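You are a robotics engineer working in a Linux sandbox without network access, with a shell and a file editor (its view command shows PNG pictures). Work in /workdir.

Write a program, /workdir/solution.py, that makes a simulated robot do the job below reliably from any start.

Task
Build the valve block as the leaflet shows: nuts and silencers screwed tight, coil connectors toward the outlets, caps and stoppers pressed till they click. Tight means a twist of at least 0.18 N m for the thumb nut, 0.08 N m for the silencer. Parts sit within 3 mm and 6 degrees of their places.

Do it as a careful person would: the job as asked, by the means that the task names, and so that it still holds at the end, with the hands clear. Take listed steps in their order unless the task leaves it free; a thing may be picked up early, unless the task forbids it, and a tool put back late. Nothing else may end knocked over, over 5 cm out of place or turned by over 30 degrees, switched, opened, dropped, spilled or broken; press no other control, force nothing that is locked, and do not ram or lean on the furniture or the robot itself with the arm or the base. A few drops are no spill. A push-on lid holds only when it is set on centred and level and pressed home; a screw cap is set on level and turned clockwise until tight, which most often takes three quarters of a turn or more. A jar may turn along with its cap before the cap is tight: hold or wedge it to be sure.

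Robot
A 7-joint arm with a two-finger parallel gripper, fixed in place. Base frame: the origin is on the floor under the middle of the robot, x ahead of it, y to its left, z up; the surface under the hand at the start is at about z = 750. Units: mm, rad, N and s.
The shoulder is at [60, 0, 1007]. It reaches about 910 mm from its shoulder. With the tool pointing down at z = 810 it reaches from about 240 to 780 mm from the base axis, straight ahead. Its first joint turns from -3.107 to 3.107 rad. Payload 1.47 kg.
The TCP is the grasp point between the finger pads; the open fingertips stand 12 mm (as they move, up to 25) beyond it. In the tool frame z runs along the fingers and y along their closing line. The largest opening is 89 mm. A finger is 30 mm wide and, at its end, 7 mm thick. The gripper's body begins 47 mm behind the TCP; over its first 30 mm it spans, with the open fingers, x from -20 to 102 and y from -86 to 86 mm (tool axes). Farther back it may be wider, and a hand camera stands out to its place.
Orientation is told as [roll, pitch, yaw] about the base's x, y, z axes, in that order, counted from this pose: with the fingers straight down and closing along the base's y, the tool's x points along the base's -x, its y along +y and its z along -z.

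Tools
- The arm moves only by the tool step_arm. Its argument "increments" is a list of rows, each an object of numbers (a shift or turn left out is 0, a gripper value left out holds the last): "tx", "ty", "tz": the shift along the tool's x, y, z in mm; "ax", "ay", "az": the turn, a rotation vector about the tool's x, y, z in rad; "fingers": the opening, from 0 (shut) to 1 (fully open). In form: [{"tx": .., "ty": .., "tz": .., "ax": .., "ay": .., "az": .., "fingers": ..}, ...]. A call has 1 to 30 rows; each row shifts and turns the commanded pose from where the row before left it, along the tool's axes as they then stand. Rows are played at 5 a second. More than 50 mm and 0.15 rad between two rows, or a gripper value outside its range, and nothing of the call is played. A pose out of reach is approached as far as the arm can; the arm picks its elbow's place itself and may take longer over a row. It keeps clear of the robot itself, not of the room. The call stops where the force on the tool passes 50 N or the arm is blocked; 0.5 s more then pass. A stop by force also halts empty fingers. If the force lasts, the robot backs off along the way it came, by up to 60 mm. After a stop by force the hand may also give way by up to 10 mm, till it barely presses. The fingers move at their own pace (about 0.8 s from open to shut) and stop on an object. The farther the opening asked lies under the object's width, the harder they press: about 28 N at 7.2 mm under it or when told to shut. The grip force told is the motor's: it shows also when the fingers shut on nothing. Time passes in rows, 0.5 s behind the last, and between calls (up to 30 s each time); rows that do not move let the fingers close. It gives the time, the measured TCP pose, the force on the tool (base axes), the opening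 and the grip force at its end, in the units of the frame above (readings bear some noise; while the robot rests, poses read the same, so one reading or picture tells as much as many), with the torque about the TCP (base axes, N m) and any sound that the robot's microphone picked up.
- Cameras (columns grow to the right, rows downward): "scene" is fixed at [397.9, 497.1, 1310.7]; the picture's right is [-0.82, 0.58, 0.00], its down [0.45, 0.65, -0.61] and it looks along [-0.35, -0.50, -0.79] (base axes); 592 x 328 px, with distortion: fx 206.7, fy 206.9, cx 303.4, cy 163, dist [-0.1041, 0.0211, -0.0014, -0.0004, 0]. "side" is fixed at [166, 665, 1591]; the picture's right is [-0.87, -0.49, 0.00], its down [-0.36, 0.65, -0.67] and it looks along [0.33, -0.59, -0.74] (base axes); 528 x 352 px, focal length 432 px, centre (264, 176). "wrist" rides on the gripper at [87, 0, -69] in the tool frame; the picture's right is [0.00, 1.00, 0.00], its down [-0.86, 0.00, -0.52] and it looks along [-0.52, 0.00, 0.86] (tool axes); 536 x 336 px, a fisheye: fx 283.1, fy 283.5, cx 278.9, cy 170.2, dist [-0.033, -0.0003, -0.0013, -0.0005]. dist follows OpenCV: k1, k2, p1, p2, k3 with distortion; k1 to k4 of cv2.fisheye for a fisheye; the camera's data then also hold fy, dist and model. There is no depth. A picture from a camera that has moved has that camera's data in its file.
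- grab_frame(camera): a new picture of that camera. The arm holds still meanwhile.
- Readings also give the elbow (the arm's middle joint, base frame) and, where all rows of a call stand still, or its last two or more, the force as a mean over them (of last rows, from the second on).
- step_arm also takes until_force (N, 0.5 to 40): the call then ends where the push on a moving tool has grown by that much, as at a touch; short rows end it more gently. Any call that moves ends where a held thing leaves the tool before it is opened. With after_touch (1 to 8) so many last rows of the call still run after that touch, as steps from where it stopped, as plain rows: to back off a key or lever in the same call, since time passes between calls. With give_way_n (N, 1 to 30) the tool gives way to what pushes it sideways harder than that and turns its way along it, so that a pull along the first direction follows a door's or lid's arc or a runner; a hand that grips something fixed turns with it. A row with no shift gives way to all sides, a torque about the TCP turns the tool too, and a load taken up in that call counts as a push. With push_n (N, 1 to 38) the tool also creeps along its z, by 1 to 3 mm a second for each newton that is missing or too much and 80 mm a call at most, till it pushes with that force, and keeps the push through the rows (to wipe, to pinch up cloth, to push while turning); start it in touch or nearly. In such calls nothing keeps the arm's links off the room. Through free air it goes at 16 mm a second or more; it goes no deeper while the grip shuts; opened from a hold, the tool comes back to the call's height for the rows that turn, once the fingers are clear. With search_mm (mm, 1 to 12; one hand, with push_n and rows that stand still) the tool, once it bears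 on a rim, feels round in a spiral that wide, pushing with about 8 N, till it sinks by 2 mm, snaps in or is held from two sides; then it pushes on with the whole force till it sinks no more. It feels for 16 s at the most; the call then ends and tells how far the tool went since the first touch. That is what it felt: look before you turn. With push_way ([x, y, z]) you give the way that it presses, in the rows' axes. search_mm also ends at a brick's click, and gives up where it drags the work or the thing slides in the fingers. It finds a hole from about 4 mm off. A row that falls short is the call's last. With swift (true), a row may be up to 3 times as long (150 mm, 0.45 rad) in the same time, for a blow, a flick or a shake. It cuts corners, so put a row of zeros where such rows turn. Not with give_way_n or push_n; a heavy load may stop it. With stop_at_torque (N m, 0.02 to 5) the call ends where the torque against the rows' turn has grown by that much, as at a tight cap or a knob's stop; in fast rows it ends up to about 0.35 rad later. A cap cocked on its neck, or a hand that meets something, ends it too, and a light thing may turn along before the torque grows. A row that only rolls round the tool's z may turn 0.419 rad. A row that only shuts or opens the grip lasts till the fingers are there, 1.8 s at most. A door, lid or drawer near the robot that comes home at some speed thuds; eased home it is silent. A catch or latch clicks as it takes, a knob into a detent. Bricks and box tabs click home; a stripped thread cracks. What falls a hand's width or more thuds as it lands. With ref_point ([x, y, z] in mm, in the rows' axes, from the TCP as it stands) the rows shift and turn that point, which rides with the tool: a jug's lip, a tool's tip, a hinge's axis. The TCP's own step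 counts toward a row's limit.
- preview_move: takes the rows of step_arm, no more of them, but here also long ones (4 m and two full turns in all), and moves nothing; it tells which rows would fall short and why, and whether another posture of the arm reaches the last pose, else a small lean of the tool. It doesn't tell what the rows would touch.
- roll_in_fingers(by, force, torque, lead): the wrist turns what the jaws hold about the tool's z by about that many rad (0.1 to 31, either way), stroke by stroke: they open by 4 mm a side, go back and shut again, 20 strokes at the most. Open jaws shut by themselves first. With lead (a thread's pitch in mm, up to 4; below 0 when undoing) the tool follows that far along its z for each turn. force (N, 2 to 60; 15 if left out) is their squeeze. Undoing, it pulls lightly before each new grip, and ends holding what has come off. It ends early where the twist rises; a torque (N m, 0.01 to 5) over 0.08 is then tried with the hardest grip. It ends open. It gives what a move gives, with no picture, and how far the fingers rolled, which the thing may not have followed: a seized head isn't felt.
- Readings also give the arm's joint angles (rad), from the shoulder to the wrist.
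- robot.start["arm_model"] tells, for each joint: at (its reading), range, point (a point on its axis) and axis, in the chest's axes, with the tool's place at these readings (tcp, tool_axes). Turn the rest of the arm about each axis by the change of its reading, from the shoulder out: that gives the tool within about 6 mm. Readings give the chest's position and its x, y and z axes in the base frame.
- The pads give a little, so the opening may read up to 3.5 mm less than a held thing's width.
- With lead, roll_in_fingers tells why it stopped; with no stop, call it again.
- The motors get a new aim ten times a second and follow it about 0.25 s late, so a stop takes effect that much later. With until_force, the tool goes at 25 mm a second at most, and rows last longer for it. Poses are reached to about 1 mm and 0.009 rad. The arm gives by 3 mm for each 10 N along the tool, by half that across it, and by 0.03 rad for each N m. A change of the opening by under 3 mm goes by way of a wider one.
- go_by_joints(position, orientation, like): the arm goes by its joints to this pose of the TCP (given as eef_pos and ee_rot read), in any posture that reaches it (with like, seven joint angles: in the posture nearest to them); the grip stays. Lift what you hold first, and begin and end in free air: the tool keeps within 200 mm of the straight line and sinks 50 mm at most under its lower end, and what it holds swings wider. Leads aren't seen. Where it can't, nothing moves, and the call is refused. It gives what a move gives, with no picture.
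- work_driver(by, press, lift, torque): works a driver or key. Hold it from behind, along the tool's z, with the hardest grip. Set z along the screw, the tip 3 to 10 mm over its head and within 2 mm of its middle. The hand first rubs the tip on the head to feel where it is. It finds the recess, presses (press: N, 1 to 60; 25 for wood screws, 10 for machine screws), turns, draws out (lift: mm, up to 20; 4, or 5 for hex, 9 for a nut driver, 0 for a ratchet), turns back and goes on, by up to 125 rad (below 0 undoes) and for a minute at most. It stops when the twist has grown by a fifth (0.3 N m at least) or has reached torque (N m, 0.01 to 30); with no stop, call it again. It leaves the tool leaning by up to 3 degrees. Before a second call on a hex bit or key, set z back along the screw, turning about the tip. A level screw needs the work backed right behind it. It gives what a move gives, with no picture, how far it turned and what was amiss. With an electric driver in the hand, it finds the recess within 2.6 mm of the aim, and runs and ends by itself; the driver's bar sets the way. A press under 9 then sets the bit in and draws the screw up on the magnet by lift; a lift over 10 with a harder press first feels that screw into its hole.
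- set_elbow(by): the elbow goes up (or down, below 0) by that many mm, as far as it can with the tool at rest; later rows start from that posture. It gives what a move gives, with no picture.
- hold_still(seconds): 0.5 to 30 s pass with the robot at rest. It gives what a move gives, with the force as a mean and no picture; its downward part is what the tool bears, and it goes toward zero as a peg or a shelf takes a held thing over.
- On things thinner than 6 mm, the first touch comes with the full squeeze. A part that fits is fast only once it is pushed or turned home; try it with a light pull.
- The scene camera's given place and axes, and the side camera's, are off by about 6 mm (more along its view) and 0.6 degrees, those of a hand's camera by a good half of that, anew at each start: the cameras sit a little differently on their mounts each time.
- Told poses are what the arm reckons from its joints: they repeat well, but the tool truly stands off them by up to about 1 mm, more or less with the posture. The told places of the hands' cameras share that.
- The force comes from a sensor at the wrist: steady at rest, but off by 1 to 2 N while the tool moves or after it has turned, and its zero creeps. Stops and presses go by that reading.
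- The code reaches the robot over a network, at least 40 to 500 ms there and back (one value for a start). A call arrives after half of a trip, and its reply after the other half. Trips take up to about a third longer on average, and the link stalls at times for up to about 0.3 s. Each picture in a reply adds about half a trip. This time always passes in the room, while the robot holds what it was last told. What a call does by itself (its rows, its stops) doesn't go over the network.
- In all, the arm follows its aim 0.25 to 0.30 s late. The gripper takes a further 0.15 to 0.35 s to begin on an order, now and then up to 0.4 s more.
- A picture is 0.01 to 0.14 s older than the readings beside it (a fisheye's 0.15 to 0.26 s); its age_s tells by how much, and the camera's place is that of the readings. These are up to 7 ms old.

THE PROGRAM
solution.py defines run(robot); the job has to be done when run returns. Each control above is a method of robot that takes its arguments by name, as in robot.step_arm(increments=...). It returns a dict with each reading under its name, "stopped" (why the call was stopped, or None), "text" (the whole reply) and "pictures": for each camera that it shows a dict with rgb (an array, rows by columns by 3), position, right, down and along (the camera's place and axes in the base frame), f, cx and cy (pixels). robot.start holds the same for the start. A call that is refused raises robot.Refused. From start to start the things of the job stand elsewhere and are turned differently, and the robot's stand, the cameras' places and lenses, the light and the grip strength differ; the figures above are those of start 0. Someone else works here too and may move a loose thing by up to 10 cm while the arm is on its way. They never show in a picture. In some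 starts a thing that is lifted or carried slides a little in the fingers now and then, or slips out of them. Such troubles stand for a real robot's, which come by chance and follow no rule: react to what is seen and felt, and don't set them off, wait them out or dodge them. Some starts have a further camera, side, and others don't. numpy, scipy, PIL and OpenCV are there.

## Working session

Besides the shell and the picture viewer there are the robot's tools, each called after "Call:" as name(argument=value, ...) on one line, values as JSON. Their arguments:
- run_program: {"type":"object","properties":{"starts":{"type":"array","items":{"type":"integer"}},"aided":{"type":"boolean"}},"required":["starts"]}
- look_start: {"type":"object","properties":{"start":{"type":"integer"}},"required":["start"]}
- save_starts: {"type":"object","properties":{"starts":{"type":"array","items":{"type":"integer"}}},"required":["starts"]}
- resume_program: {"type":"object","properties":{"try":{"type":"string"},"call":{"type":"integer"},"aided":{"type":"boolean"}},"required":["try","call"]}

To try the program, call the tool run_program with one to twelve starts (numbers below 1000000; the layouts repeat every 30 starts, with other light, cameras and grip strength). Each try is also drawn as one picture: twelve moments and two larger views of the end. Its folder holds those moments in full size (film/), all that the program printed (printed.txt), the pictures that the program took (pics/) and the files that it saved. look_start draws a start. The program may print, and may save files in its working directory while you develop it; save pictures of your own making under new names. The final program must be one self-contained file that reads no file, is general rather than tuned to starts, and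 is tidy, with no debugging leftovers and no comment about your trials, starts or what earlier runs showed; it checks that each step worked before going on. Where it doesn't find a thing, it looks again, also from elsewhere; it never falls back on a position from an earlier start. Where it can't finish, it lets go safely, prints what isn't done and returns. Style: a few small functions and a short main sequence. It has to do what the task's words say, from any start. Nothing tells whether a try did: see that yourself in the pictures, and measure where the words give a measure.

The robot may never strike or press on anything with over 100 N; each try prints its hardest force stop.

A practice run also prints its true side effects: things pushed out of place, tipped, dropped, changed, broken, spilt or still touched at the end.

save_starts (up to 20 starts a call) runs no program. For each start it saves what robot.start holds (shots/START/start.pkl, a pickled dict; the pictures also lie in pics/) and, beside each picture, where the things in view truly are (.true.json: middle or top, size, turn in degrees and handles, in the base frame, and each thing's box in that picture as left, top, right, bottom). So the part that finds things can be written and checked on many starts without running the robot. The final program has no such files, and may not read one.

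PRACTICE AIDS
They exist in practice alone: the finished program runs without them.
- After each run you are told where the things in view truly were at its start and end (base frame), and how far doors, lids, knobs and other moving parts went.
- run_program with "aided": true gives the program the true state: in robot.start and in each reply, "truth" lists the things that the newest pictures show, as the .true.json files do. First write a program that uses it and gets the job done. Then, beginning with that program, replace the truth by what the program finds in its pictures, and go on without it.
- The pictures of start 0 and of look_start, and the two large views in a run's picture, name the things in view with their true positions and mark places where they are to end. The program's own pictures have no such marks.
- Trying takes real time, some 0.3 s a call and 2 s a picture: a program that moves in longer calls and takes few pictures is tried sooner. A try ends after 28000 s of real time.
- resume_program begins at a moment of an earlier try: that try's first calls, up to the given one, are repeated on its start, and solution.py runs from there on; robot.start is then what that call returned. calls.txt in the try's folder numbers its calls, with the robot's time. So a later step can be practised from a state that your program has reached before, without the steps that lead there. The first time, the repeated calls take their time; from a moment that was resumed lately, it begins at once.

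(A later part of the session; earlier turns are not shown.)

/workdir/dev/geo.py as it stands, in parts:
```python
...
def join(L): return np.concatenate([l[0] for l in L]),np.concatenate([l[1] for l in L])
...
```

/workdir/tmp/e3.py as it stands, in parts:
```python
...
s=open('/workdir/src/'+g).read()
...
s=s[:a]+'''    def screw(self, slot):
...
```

View /workdir/tmp/cmp.png

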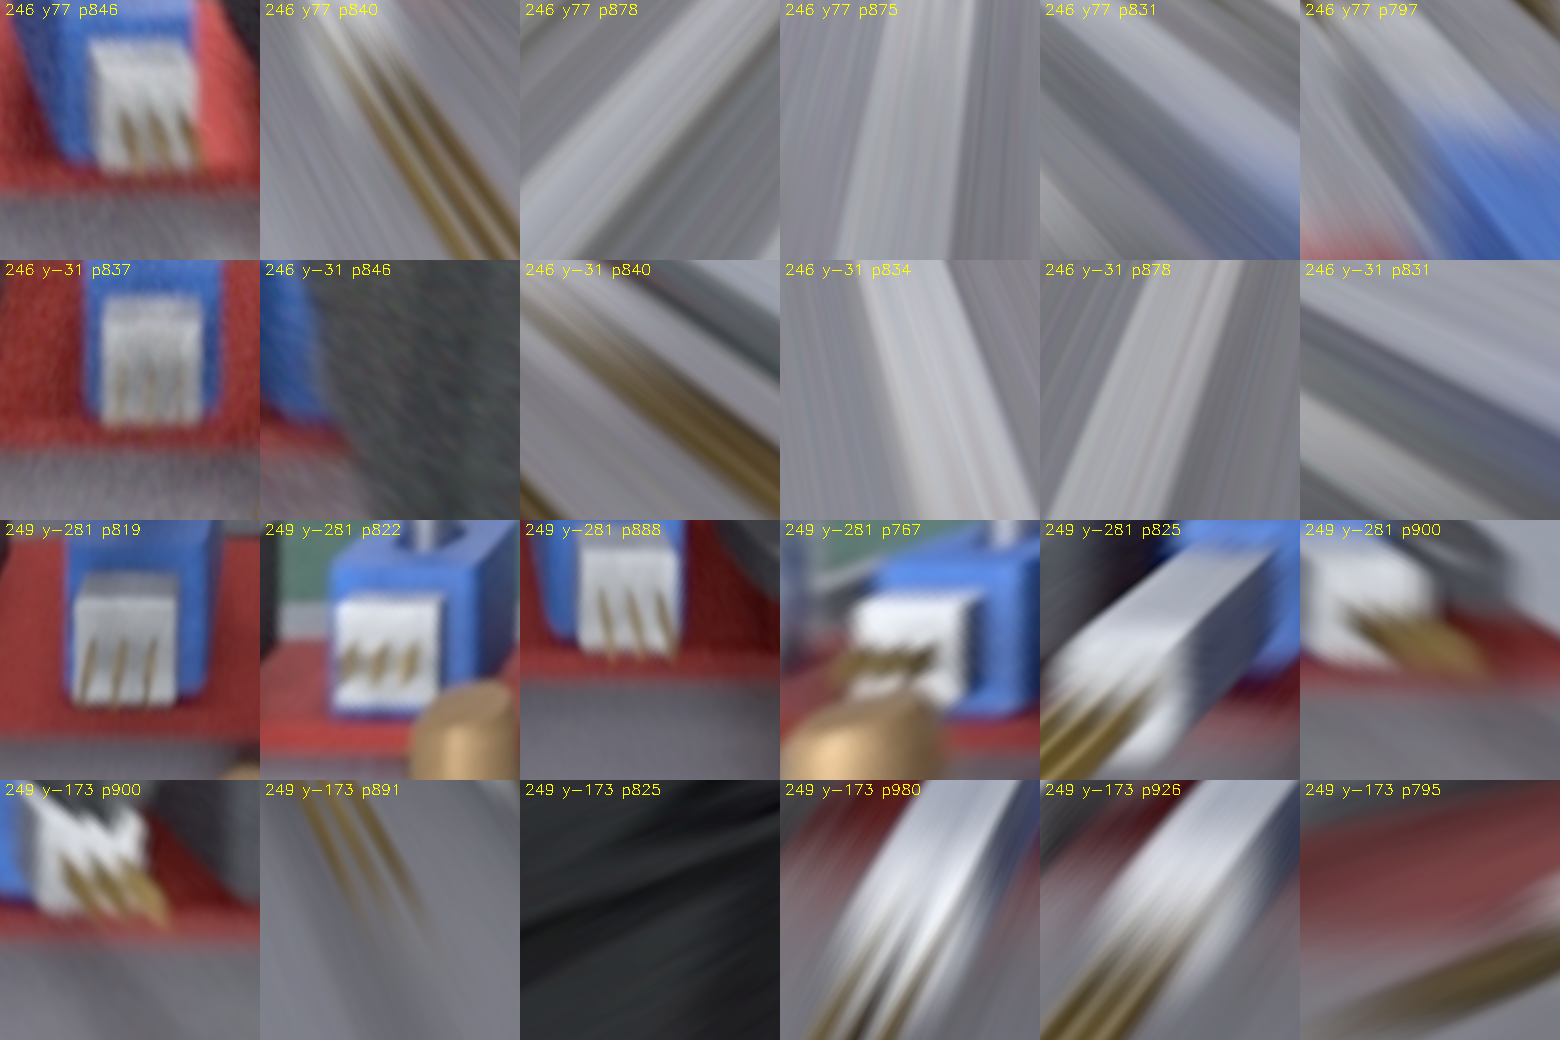

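```bash
cd /workdir && cat > tmp/count_slips.py <<'EOF'
import sys,glob
for run in sorted(glob.glob(f'runs/{sys.argv[1]}_start*')):
    calls=[l.split() for l in open(run+'/calls.txt')]
    seg=[];out=[];prev=0
    for c in calls:
        t=float(c[1]); d=t-prev; prev=t
        if c[3]=='grab_frame':
            moves=[s for s in seg if s[0]!='preview_move']
            # a grasp begins with a move that has no preview before it
            if seg and seg[0][0]=='step_arm' and len(moves)>=3 and seg[1][0]=='step_arm':
                code=''.join({'step_arm':'s','preview_move':'p','go_by_joints':'j','roll_in_fingers':'r'}.get(s[0],'?') for s in seg)
                tail=code.rsplit('p',1)[-1] if 'p' in code else code
                if len(moves)<=7 or (len(tail)<=3): out.append((round(t),code))
            seg=[]
        else: seg.append((c[3],d))
    logged=sum('do not hold' in l for l in open(run+'/printed.txt'))
    print(run[-3:],'logged',logged,out)
EOF
python3 tmp/count_slips.py 038; echo; python3 tmp/count_slips.py 039; cmp solution.py runs/039_start257/solution.py && echo same file
```

```text
234 logged 0 [(356, 'sssspssssps'), (1042, 'sssspsssssjps'), (1181, 'sssssps'), (1238, 'sssspssssps'), (1276, 'sssspssssps'), (1451, 'sssspssssps'), (1490, 'sssspssssps'), (1528, 'sssspssssps'), (1622, 'sssspssssps'), (1660, 'sssspssssps')]
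235 logged 0 []
236 logged 0 [(1081, 'sssspsssssjps'), (1223, 'sssspsssssjps'), (1403, 'sssspssssps'), (1485, 'sssspsssssjps')]
237 logged 0 [(143, 'sssspsssssjps'), (207, 'sssspssssps'), (268, 'sssspssssps'), (724, 'sssspssssps'), (741, 'sssspss'), (807, 'sssspssssps'), (1097, 'sssspssssps'), (1305, 'sssspss'), (1364, 'sssss')]
238 logged 0 [(312, 'sssspsssssjps'), (1564, 'sssspssssps'), (1700, 'sssspssssps'), (1801, 'sssspssssps'), (1855, 'sssspssssps')]
239 logged 0 [(170, 'sssspsssssjps'), (493, 'sssspssssps'), (981, 'sssspsssssjps'), (1267, 'sssspssssps')]
240 logged 0 [(157, 'sssspssssps'), (226, 'sssspssssps'), (802, 'sssspsssssjps'), (842, 'sssspssssps'), (990, 'sssspssssps'), (1318, 'ssssspssssps'), (1469, 'sssspssssps')]
241 logged 0 [(102, 'sssspss'), (342, 'sssspssssps'), (962, 'sssspssssssssssspssssps'), (1351, 'sssspssssps'), (1452, 'sssspssssps')]
242 logged 0 [(159, 'sssspssssps'), (282, 'sssspsssssjps'), (789, 'sssspssssps'), (1144, 'sssspssssps'), (1471, 'sssspsssssjps'), (1542, 'sssspssssps')]
243 logged 0 [(110, 'sssspssssps'), (239, 'sssspsssssjps'), (309, 'sssspssssps'), (1077, 'sssspssssps'), (1413, 'sssspssssps'), (1453, 'sssspssssps'), (1555, 'sssspss')]
244 logged 0 [(1048, 'sssspssssps'), (1253, 'sssspsssssjps'), (1349, 'sssspssssps'), (1414, 'sssspssssps')]
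245 logged 0 [(195, 'sssspssssps'), (723, 'sssspssssps'), (1064, 'sssspsssssjps')]

246 logged 0 [(140, 'sssspssssps'), (211, 'sssspsssssjps'), (273, 'sssspssssps'), (368, 'ssspssssps'), (844, 'sssspssssps'), (986, 'sssspssssps'), (1220, 'sssspssssps'), (1250, 'sssspss'), (1435, 'sssspssssssjps'), (1465, 'sssssps'), (1525, 'sssspsssssjps'), (1772, 'sssspssssps'), (1828, 'sssspss')]
247 logged 0 [(213, 'sssspssssps'), (779, 'sssspssssps'), (934, 'sssspssssps'), (1326, 'sssspsssssjps'), (1557, 'sssspssssps'), (1636, 'sssspssssps')]
248 logged 0 [(257, 'sssspsssssjps'), (312, 'ssssps'), (1057, 'sssspss'), (1135, 'sssspssssps'), (1283, 'sssspsssssjps'), (1378, 'sssspssssps'), (1426, 'sssspsssssjps'), (1470, 'sssspssssps'), (1627, 'sssspssssps')]
249 logged 0 [(105, 'sssspss'), (174, 'sssss'), (329, 'sssspsssssjps'), (374, 'sssspssssps'), (390, 'sssss'), (1385, 'sssspssssps'), (1416, 'sssspss'), (1497, 'sssspssssps'), (1656, 'sssspsssssjps'), (1868, 'sssspsssssjps'), (1942, 'sssspssssps'), (2014, 'sssspssssps')]
250 logged 0 [(181, 'sssspssssps'), (265, 'sssspssssps'), (858, 'sssspssssps'), (1053, 'sssspsssssjps'), (1536, 'sssspssssps'), (1571, 'sssspssssps')]
251 logged 0 [(1048, 'sssspsssssjps'), (1132, 'sssspss'), (1271, 'sssspssps'), (1329, 'sssspss'), (1399, 'sssss'), (1564, 'sssspssssps'), (1615, 'sssspssssps'), (1669, 'sssspsssssjps'), (1772, 'sssspssssps'), (2052, 'sssspssssps')]
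252 logged 0 [(214, 'sssspssssps'), (736, 'sssspssssps'), (782, 'sssspsssssjps'), (1086, 'sssspssssps'), (1218, 'sssspssssps'), (1318, 'sssspsssssjps'), (1592, 'sssspssssps')]
253 logged 0 [(173, 'sssspsssssjps'), (246, 'sssspsssssjps'), (790, 'sssspsssssjps'), (958, 'sssspsssssjps'), (1208, 'sssspssssps'), (1353, 'sssspssssps'), (1513, 'sssspssssps'), (1712, 'sssspssssps'), (1755, 'sssspssssps')]
254 logged 0 [(166, 'sssspssssps'), (294, 'sssspsssssjps'), (375, 'ssspssssps'), (840, 'sssspssssps'), (887, 'sssspsssssjps'), (1034, 'sssspssssps'), (1293, 'sssspssssps'), (1464, 'sssspssssps'), (1504, 'sssspssssps'), (1551, 'sssspsssssjps')]
255 logged 0 [(116, 'sssspssssps'), (186, 'sssspssssps'), (301, 'sssspsssssjps'), (1260, 'sssspssssps')]
256 logged 0 [(204, 'sssspsssssjps'), (281, 'sssspsssssjps'), (357, 'ssspss'), (420, 'ssspss'), (720, 'sssspss'), (1101, 'sssspsssssjps'), (1413, 'sssspssssps'), (1527, 'sssssps'), (1831, 'sssspsssssjps')]
257 logged 0 [(188, 'sssspssssps'), (828, 'sssspssssps'), (1010, 'sssspsssssjps')]
same file
```

```bash
cd /workdir && python3 - <<'EOF'
import cv2,numpy as np,glob
ims=[]
for s in range(246,258):
    im=cv2.imread(f'runs/039_start{s}/film.png')
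    f=sorted(glob.glob(f'runs/039_start{s}/pics/*_wrist.png'),key=lambda f:int(f.split('/')[-1].split('_')[0]))
    im=cv2.imread(f[-3]); cv2.putText(im,str(s),(6,22),0,0.7,(0,255,255),2); ims.append(im)
cv2.imwrite('tmp/ends.png',np.vstack([np.hstack(ims[i:i+3]) for i in range(0,12,3)]))
EOF
```

```text
(no output)
```

View /workdir/tmp/ends.png

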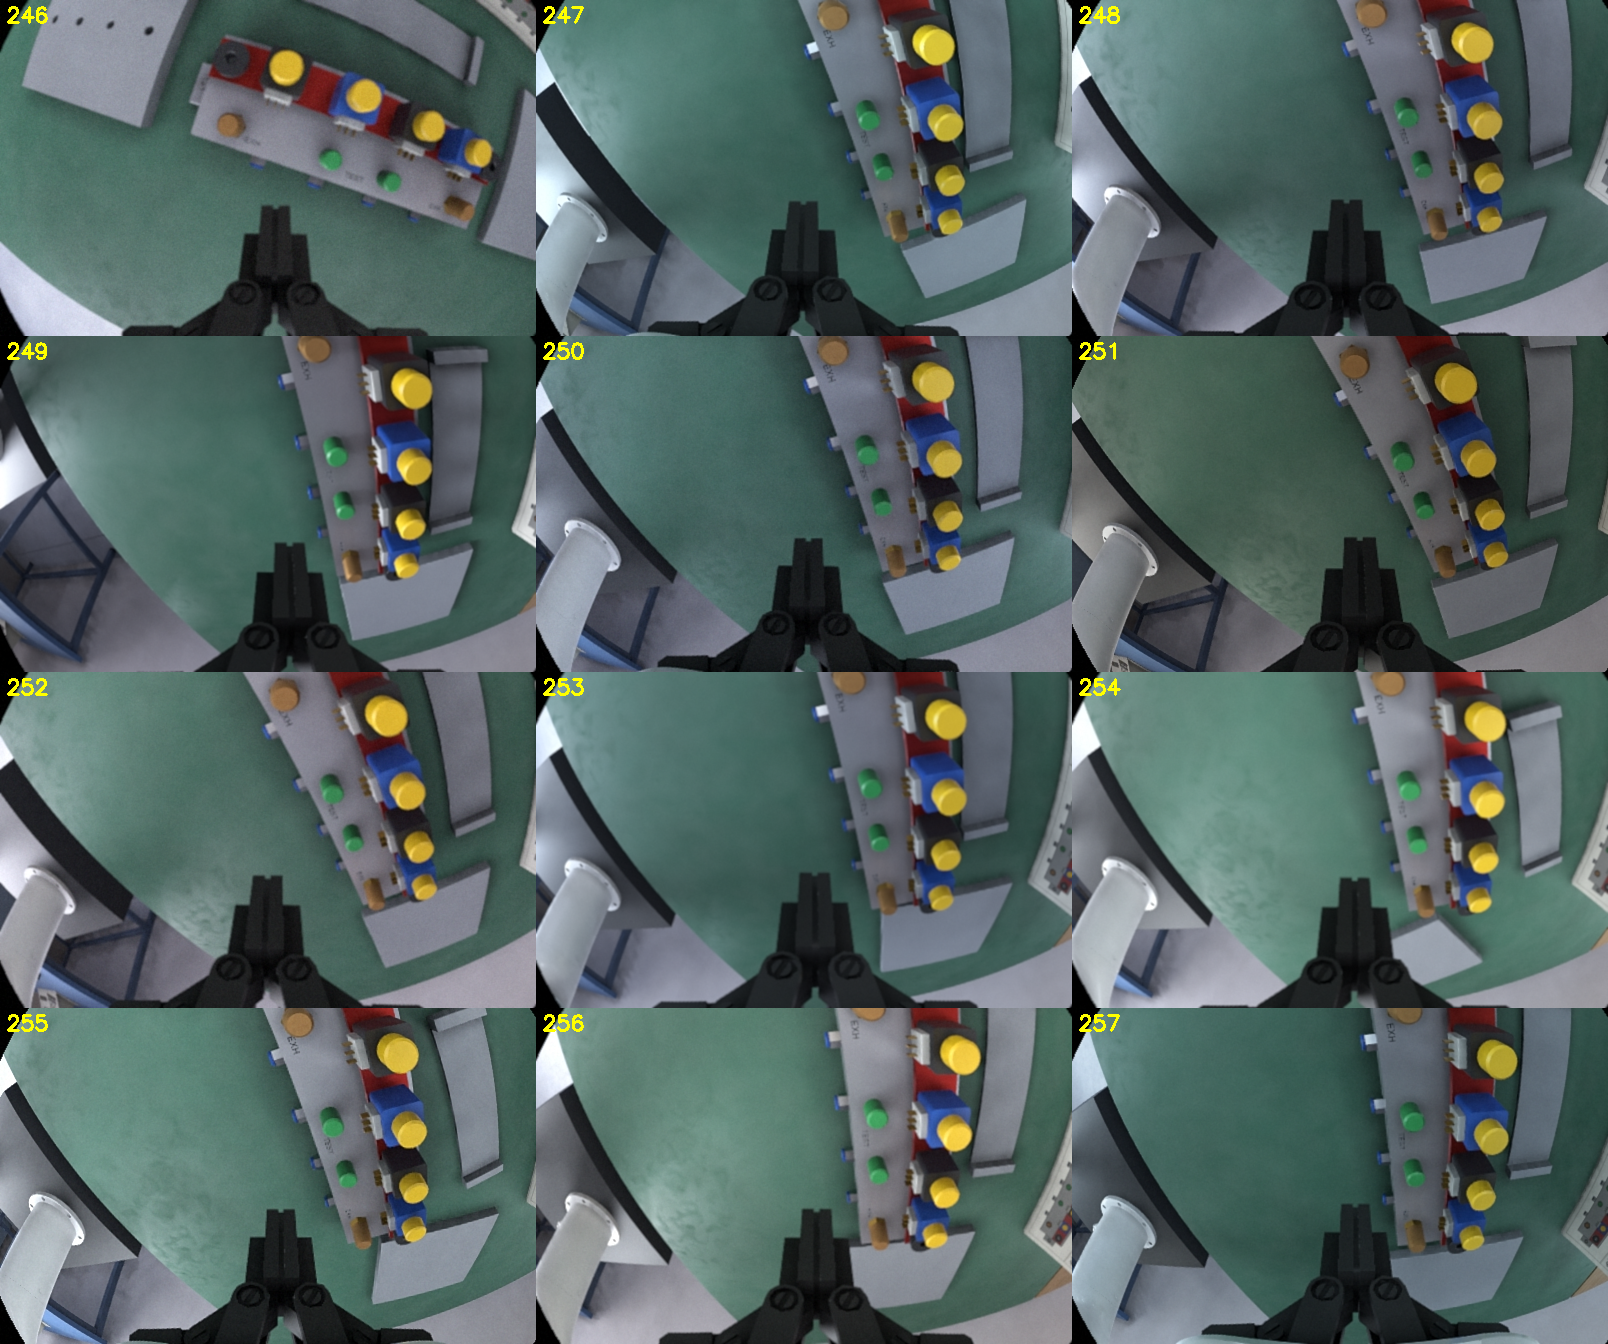

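```bash
cd /workdir && grep -nE "#" solution.py | grep -v -- "-----" | cut -c1-150; echo ---; grep -niE "\btrial|\bdebug|\btruth|start [0-9]|open\(|pickle|imwrite|\.save" solution.py; grep -n "print(" solution.py; python3 -c "import ast;ast.parse(open('solution.py').read());print('parses')"; cmp solution.py runs/039_start246/solution.py && echo "identical to the tested file"; cat runs/039_start2*/printed.txt | sort | uniq -c
```

```text
189:# A fixture's frame lies in its top face, x away from the robot.
261:SCREWS = {NUT: (1.25, 0.24), SILENCER: (0.91, 0.12)}  # lead in mm, torque in N m
291:MOUNT = frame([86.8, 0, -70], turn([-0.4255, -0.4263, 1.529]))  # the wrist camera in the tool frame, roughly
338:# Each paint, relative to the fixtures' grey: a line of hues from ... to, its width, a range of brightness.
489:    slid = [foot @ frame([0, y, 0], slope) for y in spread(150, 12)]  # the mask tells little of where it ends
1033:Slot = namedtuple("Slot", "kind pose entry inside")  # heights over the seat: on the rim, and surely past the rim
1207:# A hold is the tool's pose in a part's frame. A rest is a part's pose on a floor at z = 0.
1211:GAPS = [(6, 4, 0), (4.5, 2, 6), (3, 1, 16), (2, 0, 35)]  # room beside the part, margin to other things, cost
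1375:        self.kind = self.grasp = None  # what the fingers hold, and how
1376:        self.last, self.astray = None, False  # the last known pose of the part in work, and whether it has left it
1377:        self.failed = []  # poses at which something went wrong
1402:        plain = part.stance == 0 and kind not in (BLUE_COIL, BLACK_COIL)  # a coil may hide its connector
1444:        off = np.linalg.solve(tool, arm.pose)[:3, 3] * [1, 0, 1]  # the pads draw the part into their middle
1450:            arm.grip(arm.opening - 4.2)  # half the squeeze is enough to carry a small part
1550:        held, self.arm.clicked = self.held_pose(), True  # a catch that bears a pull has taken
1565:            crept = (self.held_pose() - slot.pose)[2, 3] - height  # the fingers work their way along the part
1632:            if len(done) in (len(plan) - len(BORES), len(plan)):  # before the caps cover the coils, and at the end
---
1634:        print("The valve block is built.")
1637:        print(f"Not done, because {trouble}. Left to fit: {left or 'a part that came out of place'}.")
parses
identical to the tested file
     12 The valve block is built.
```

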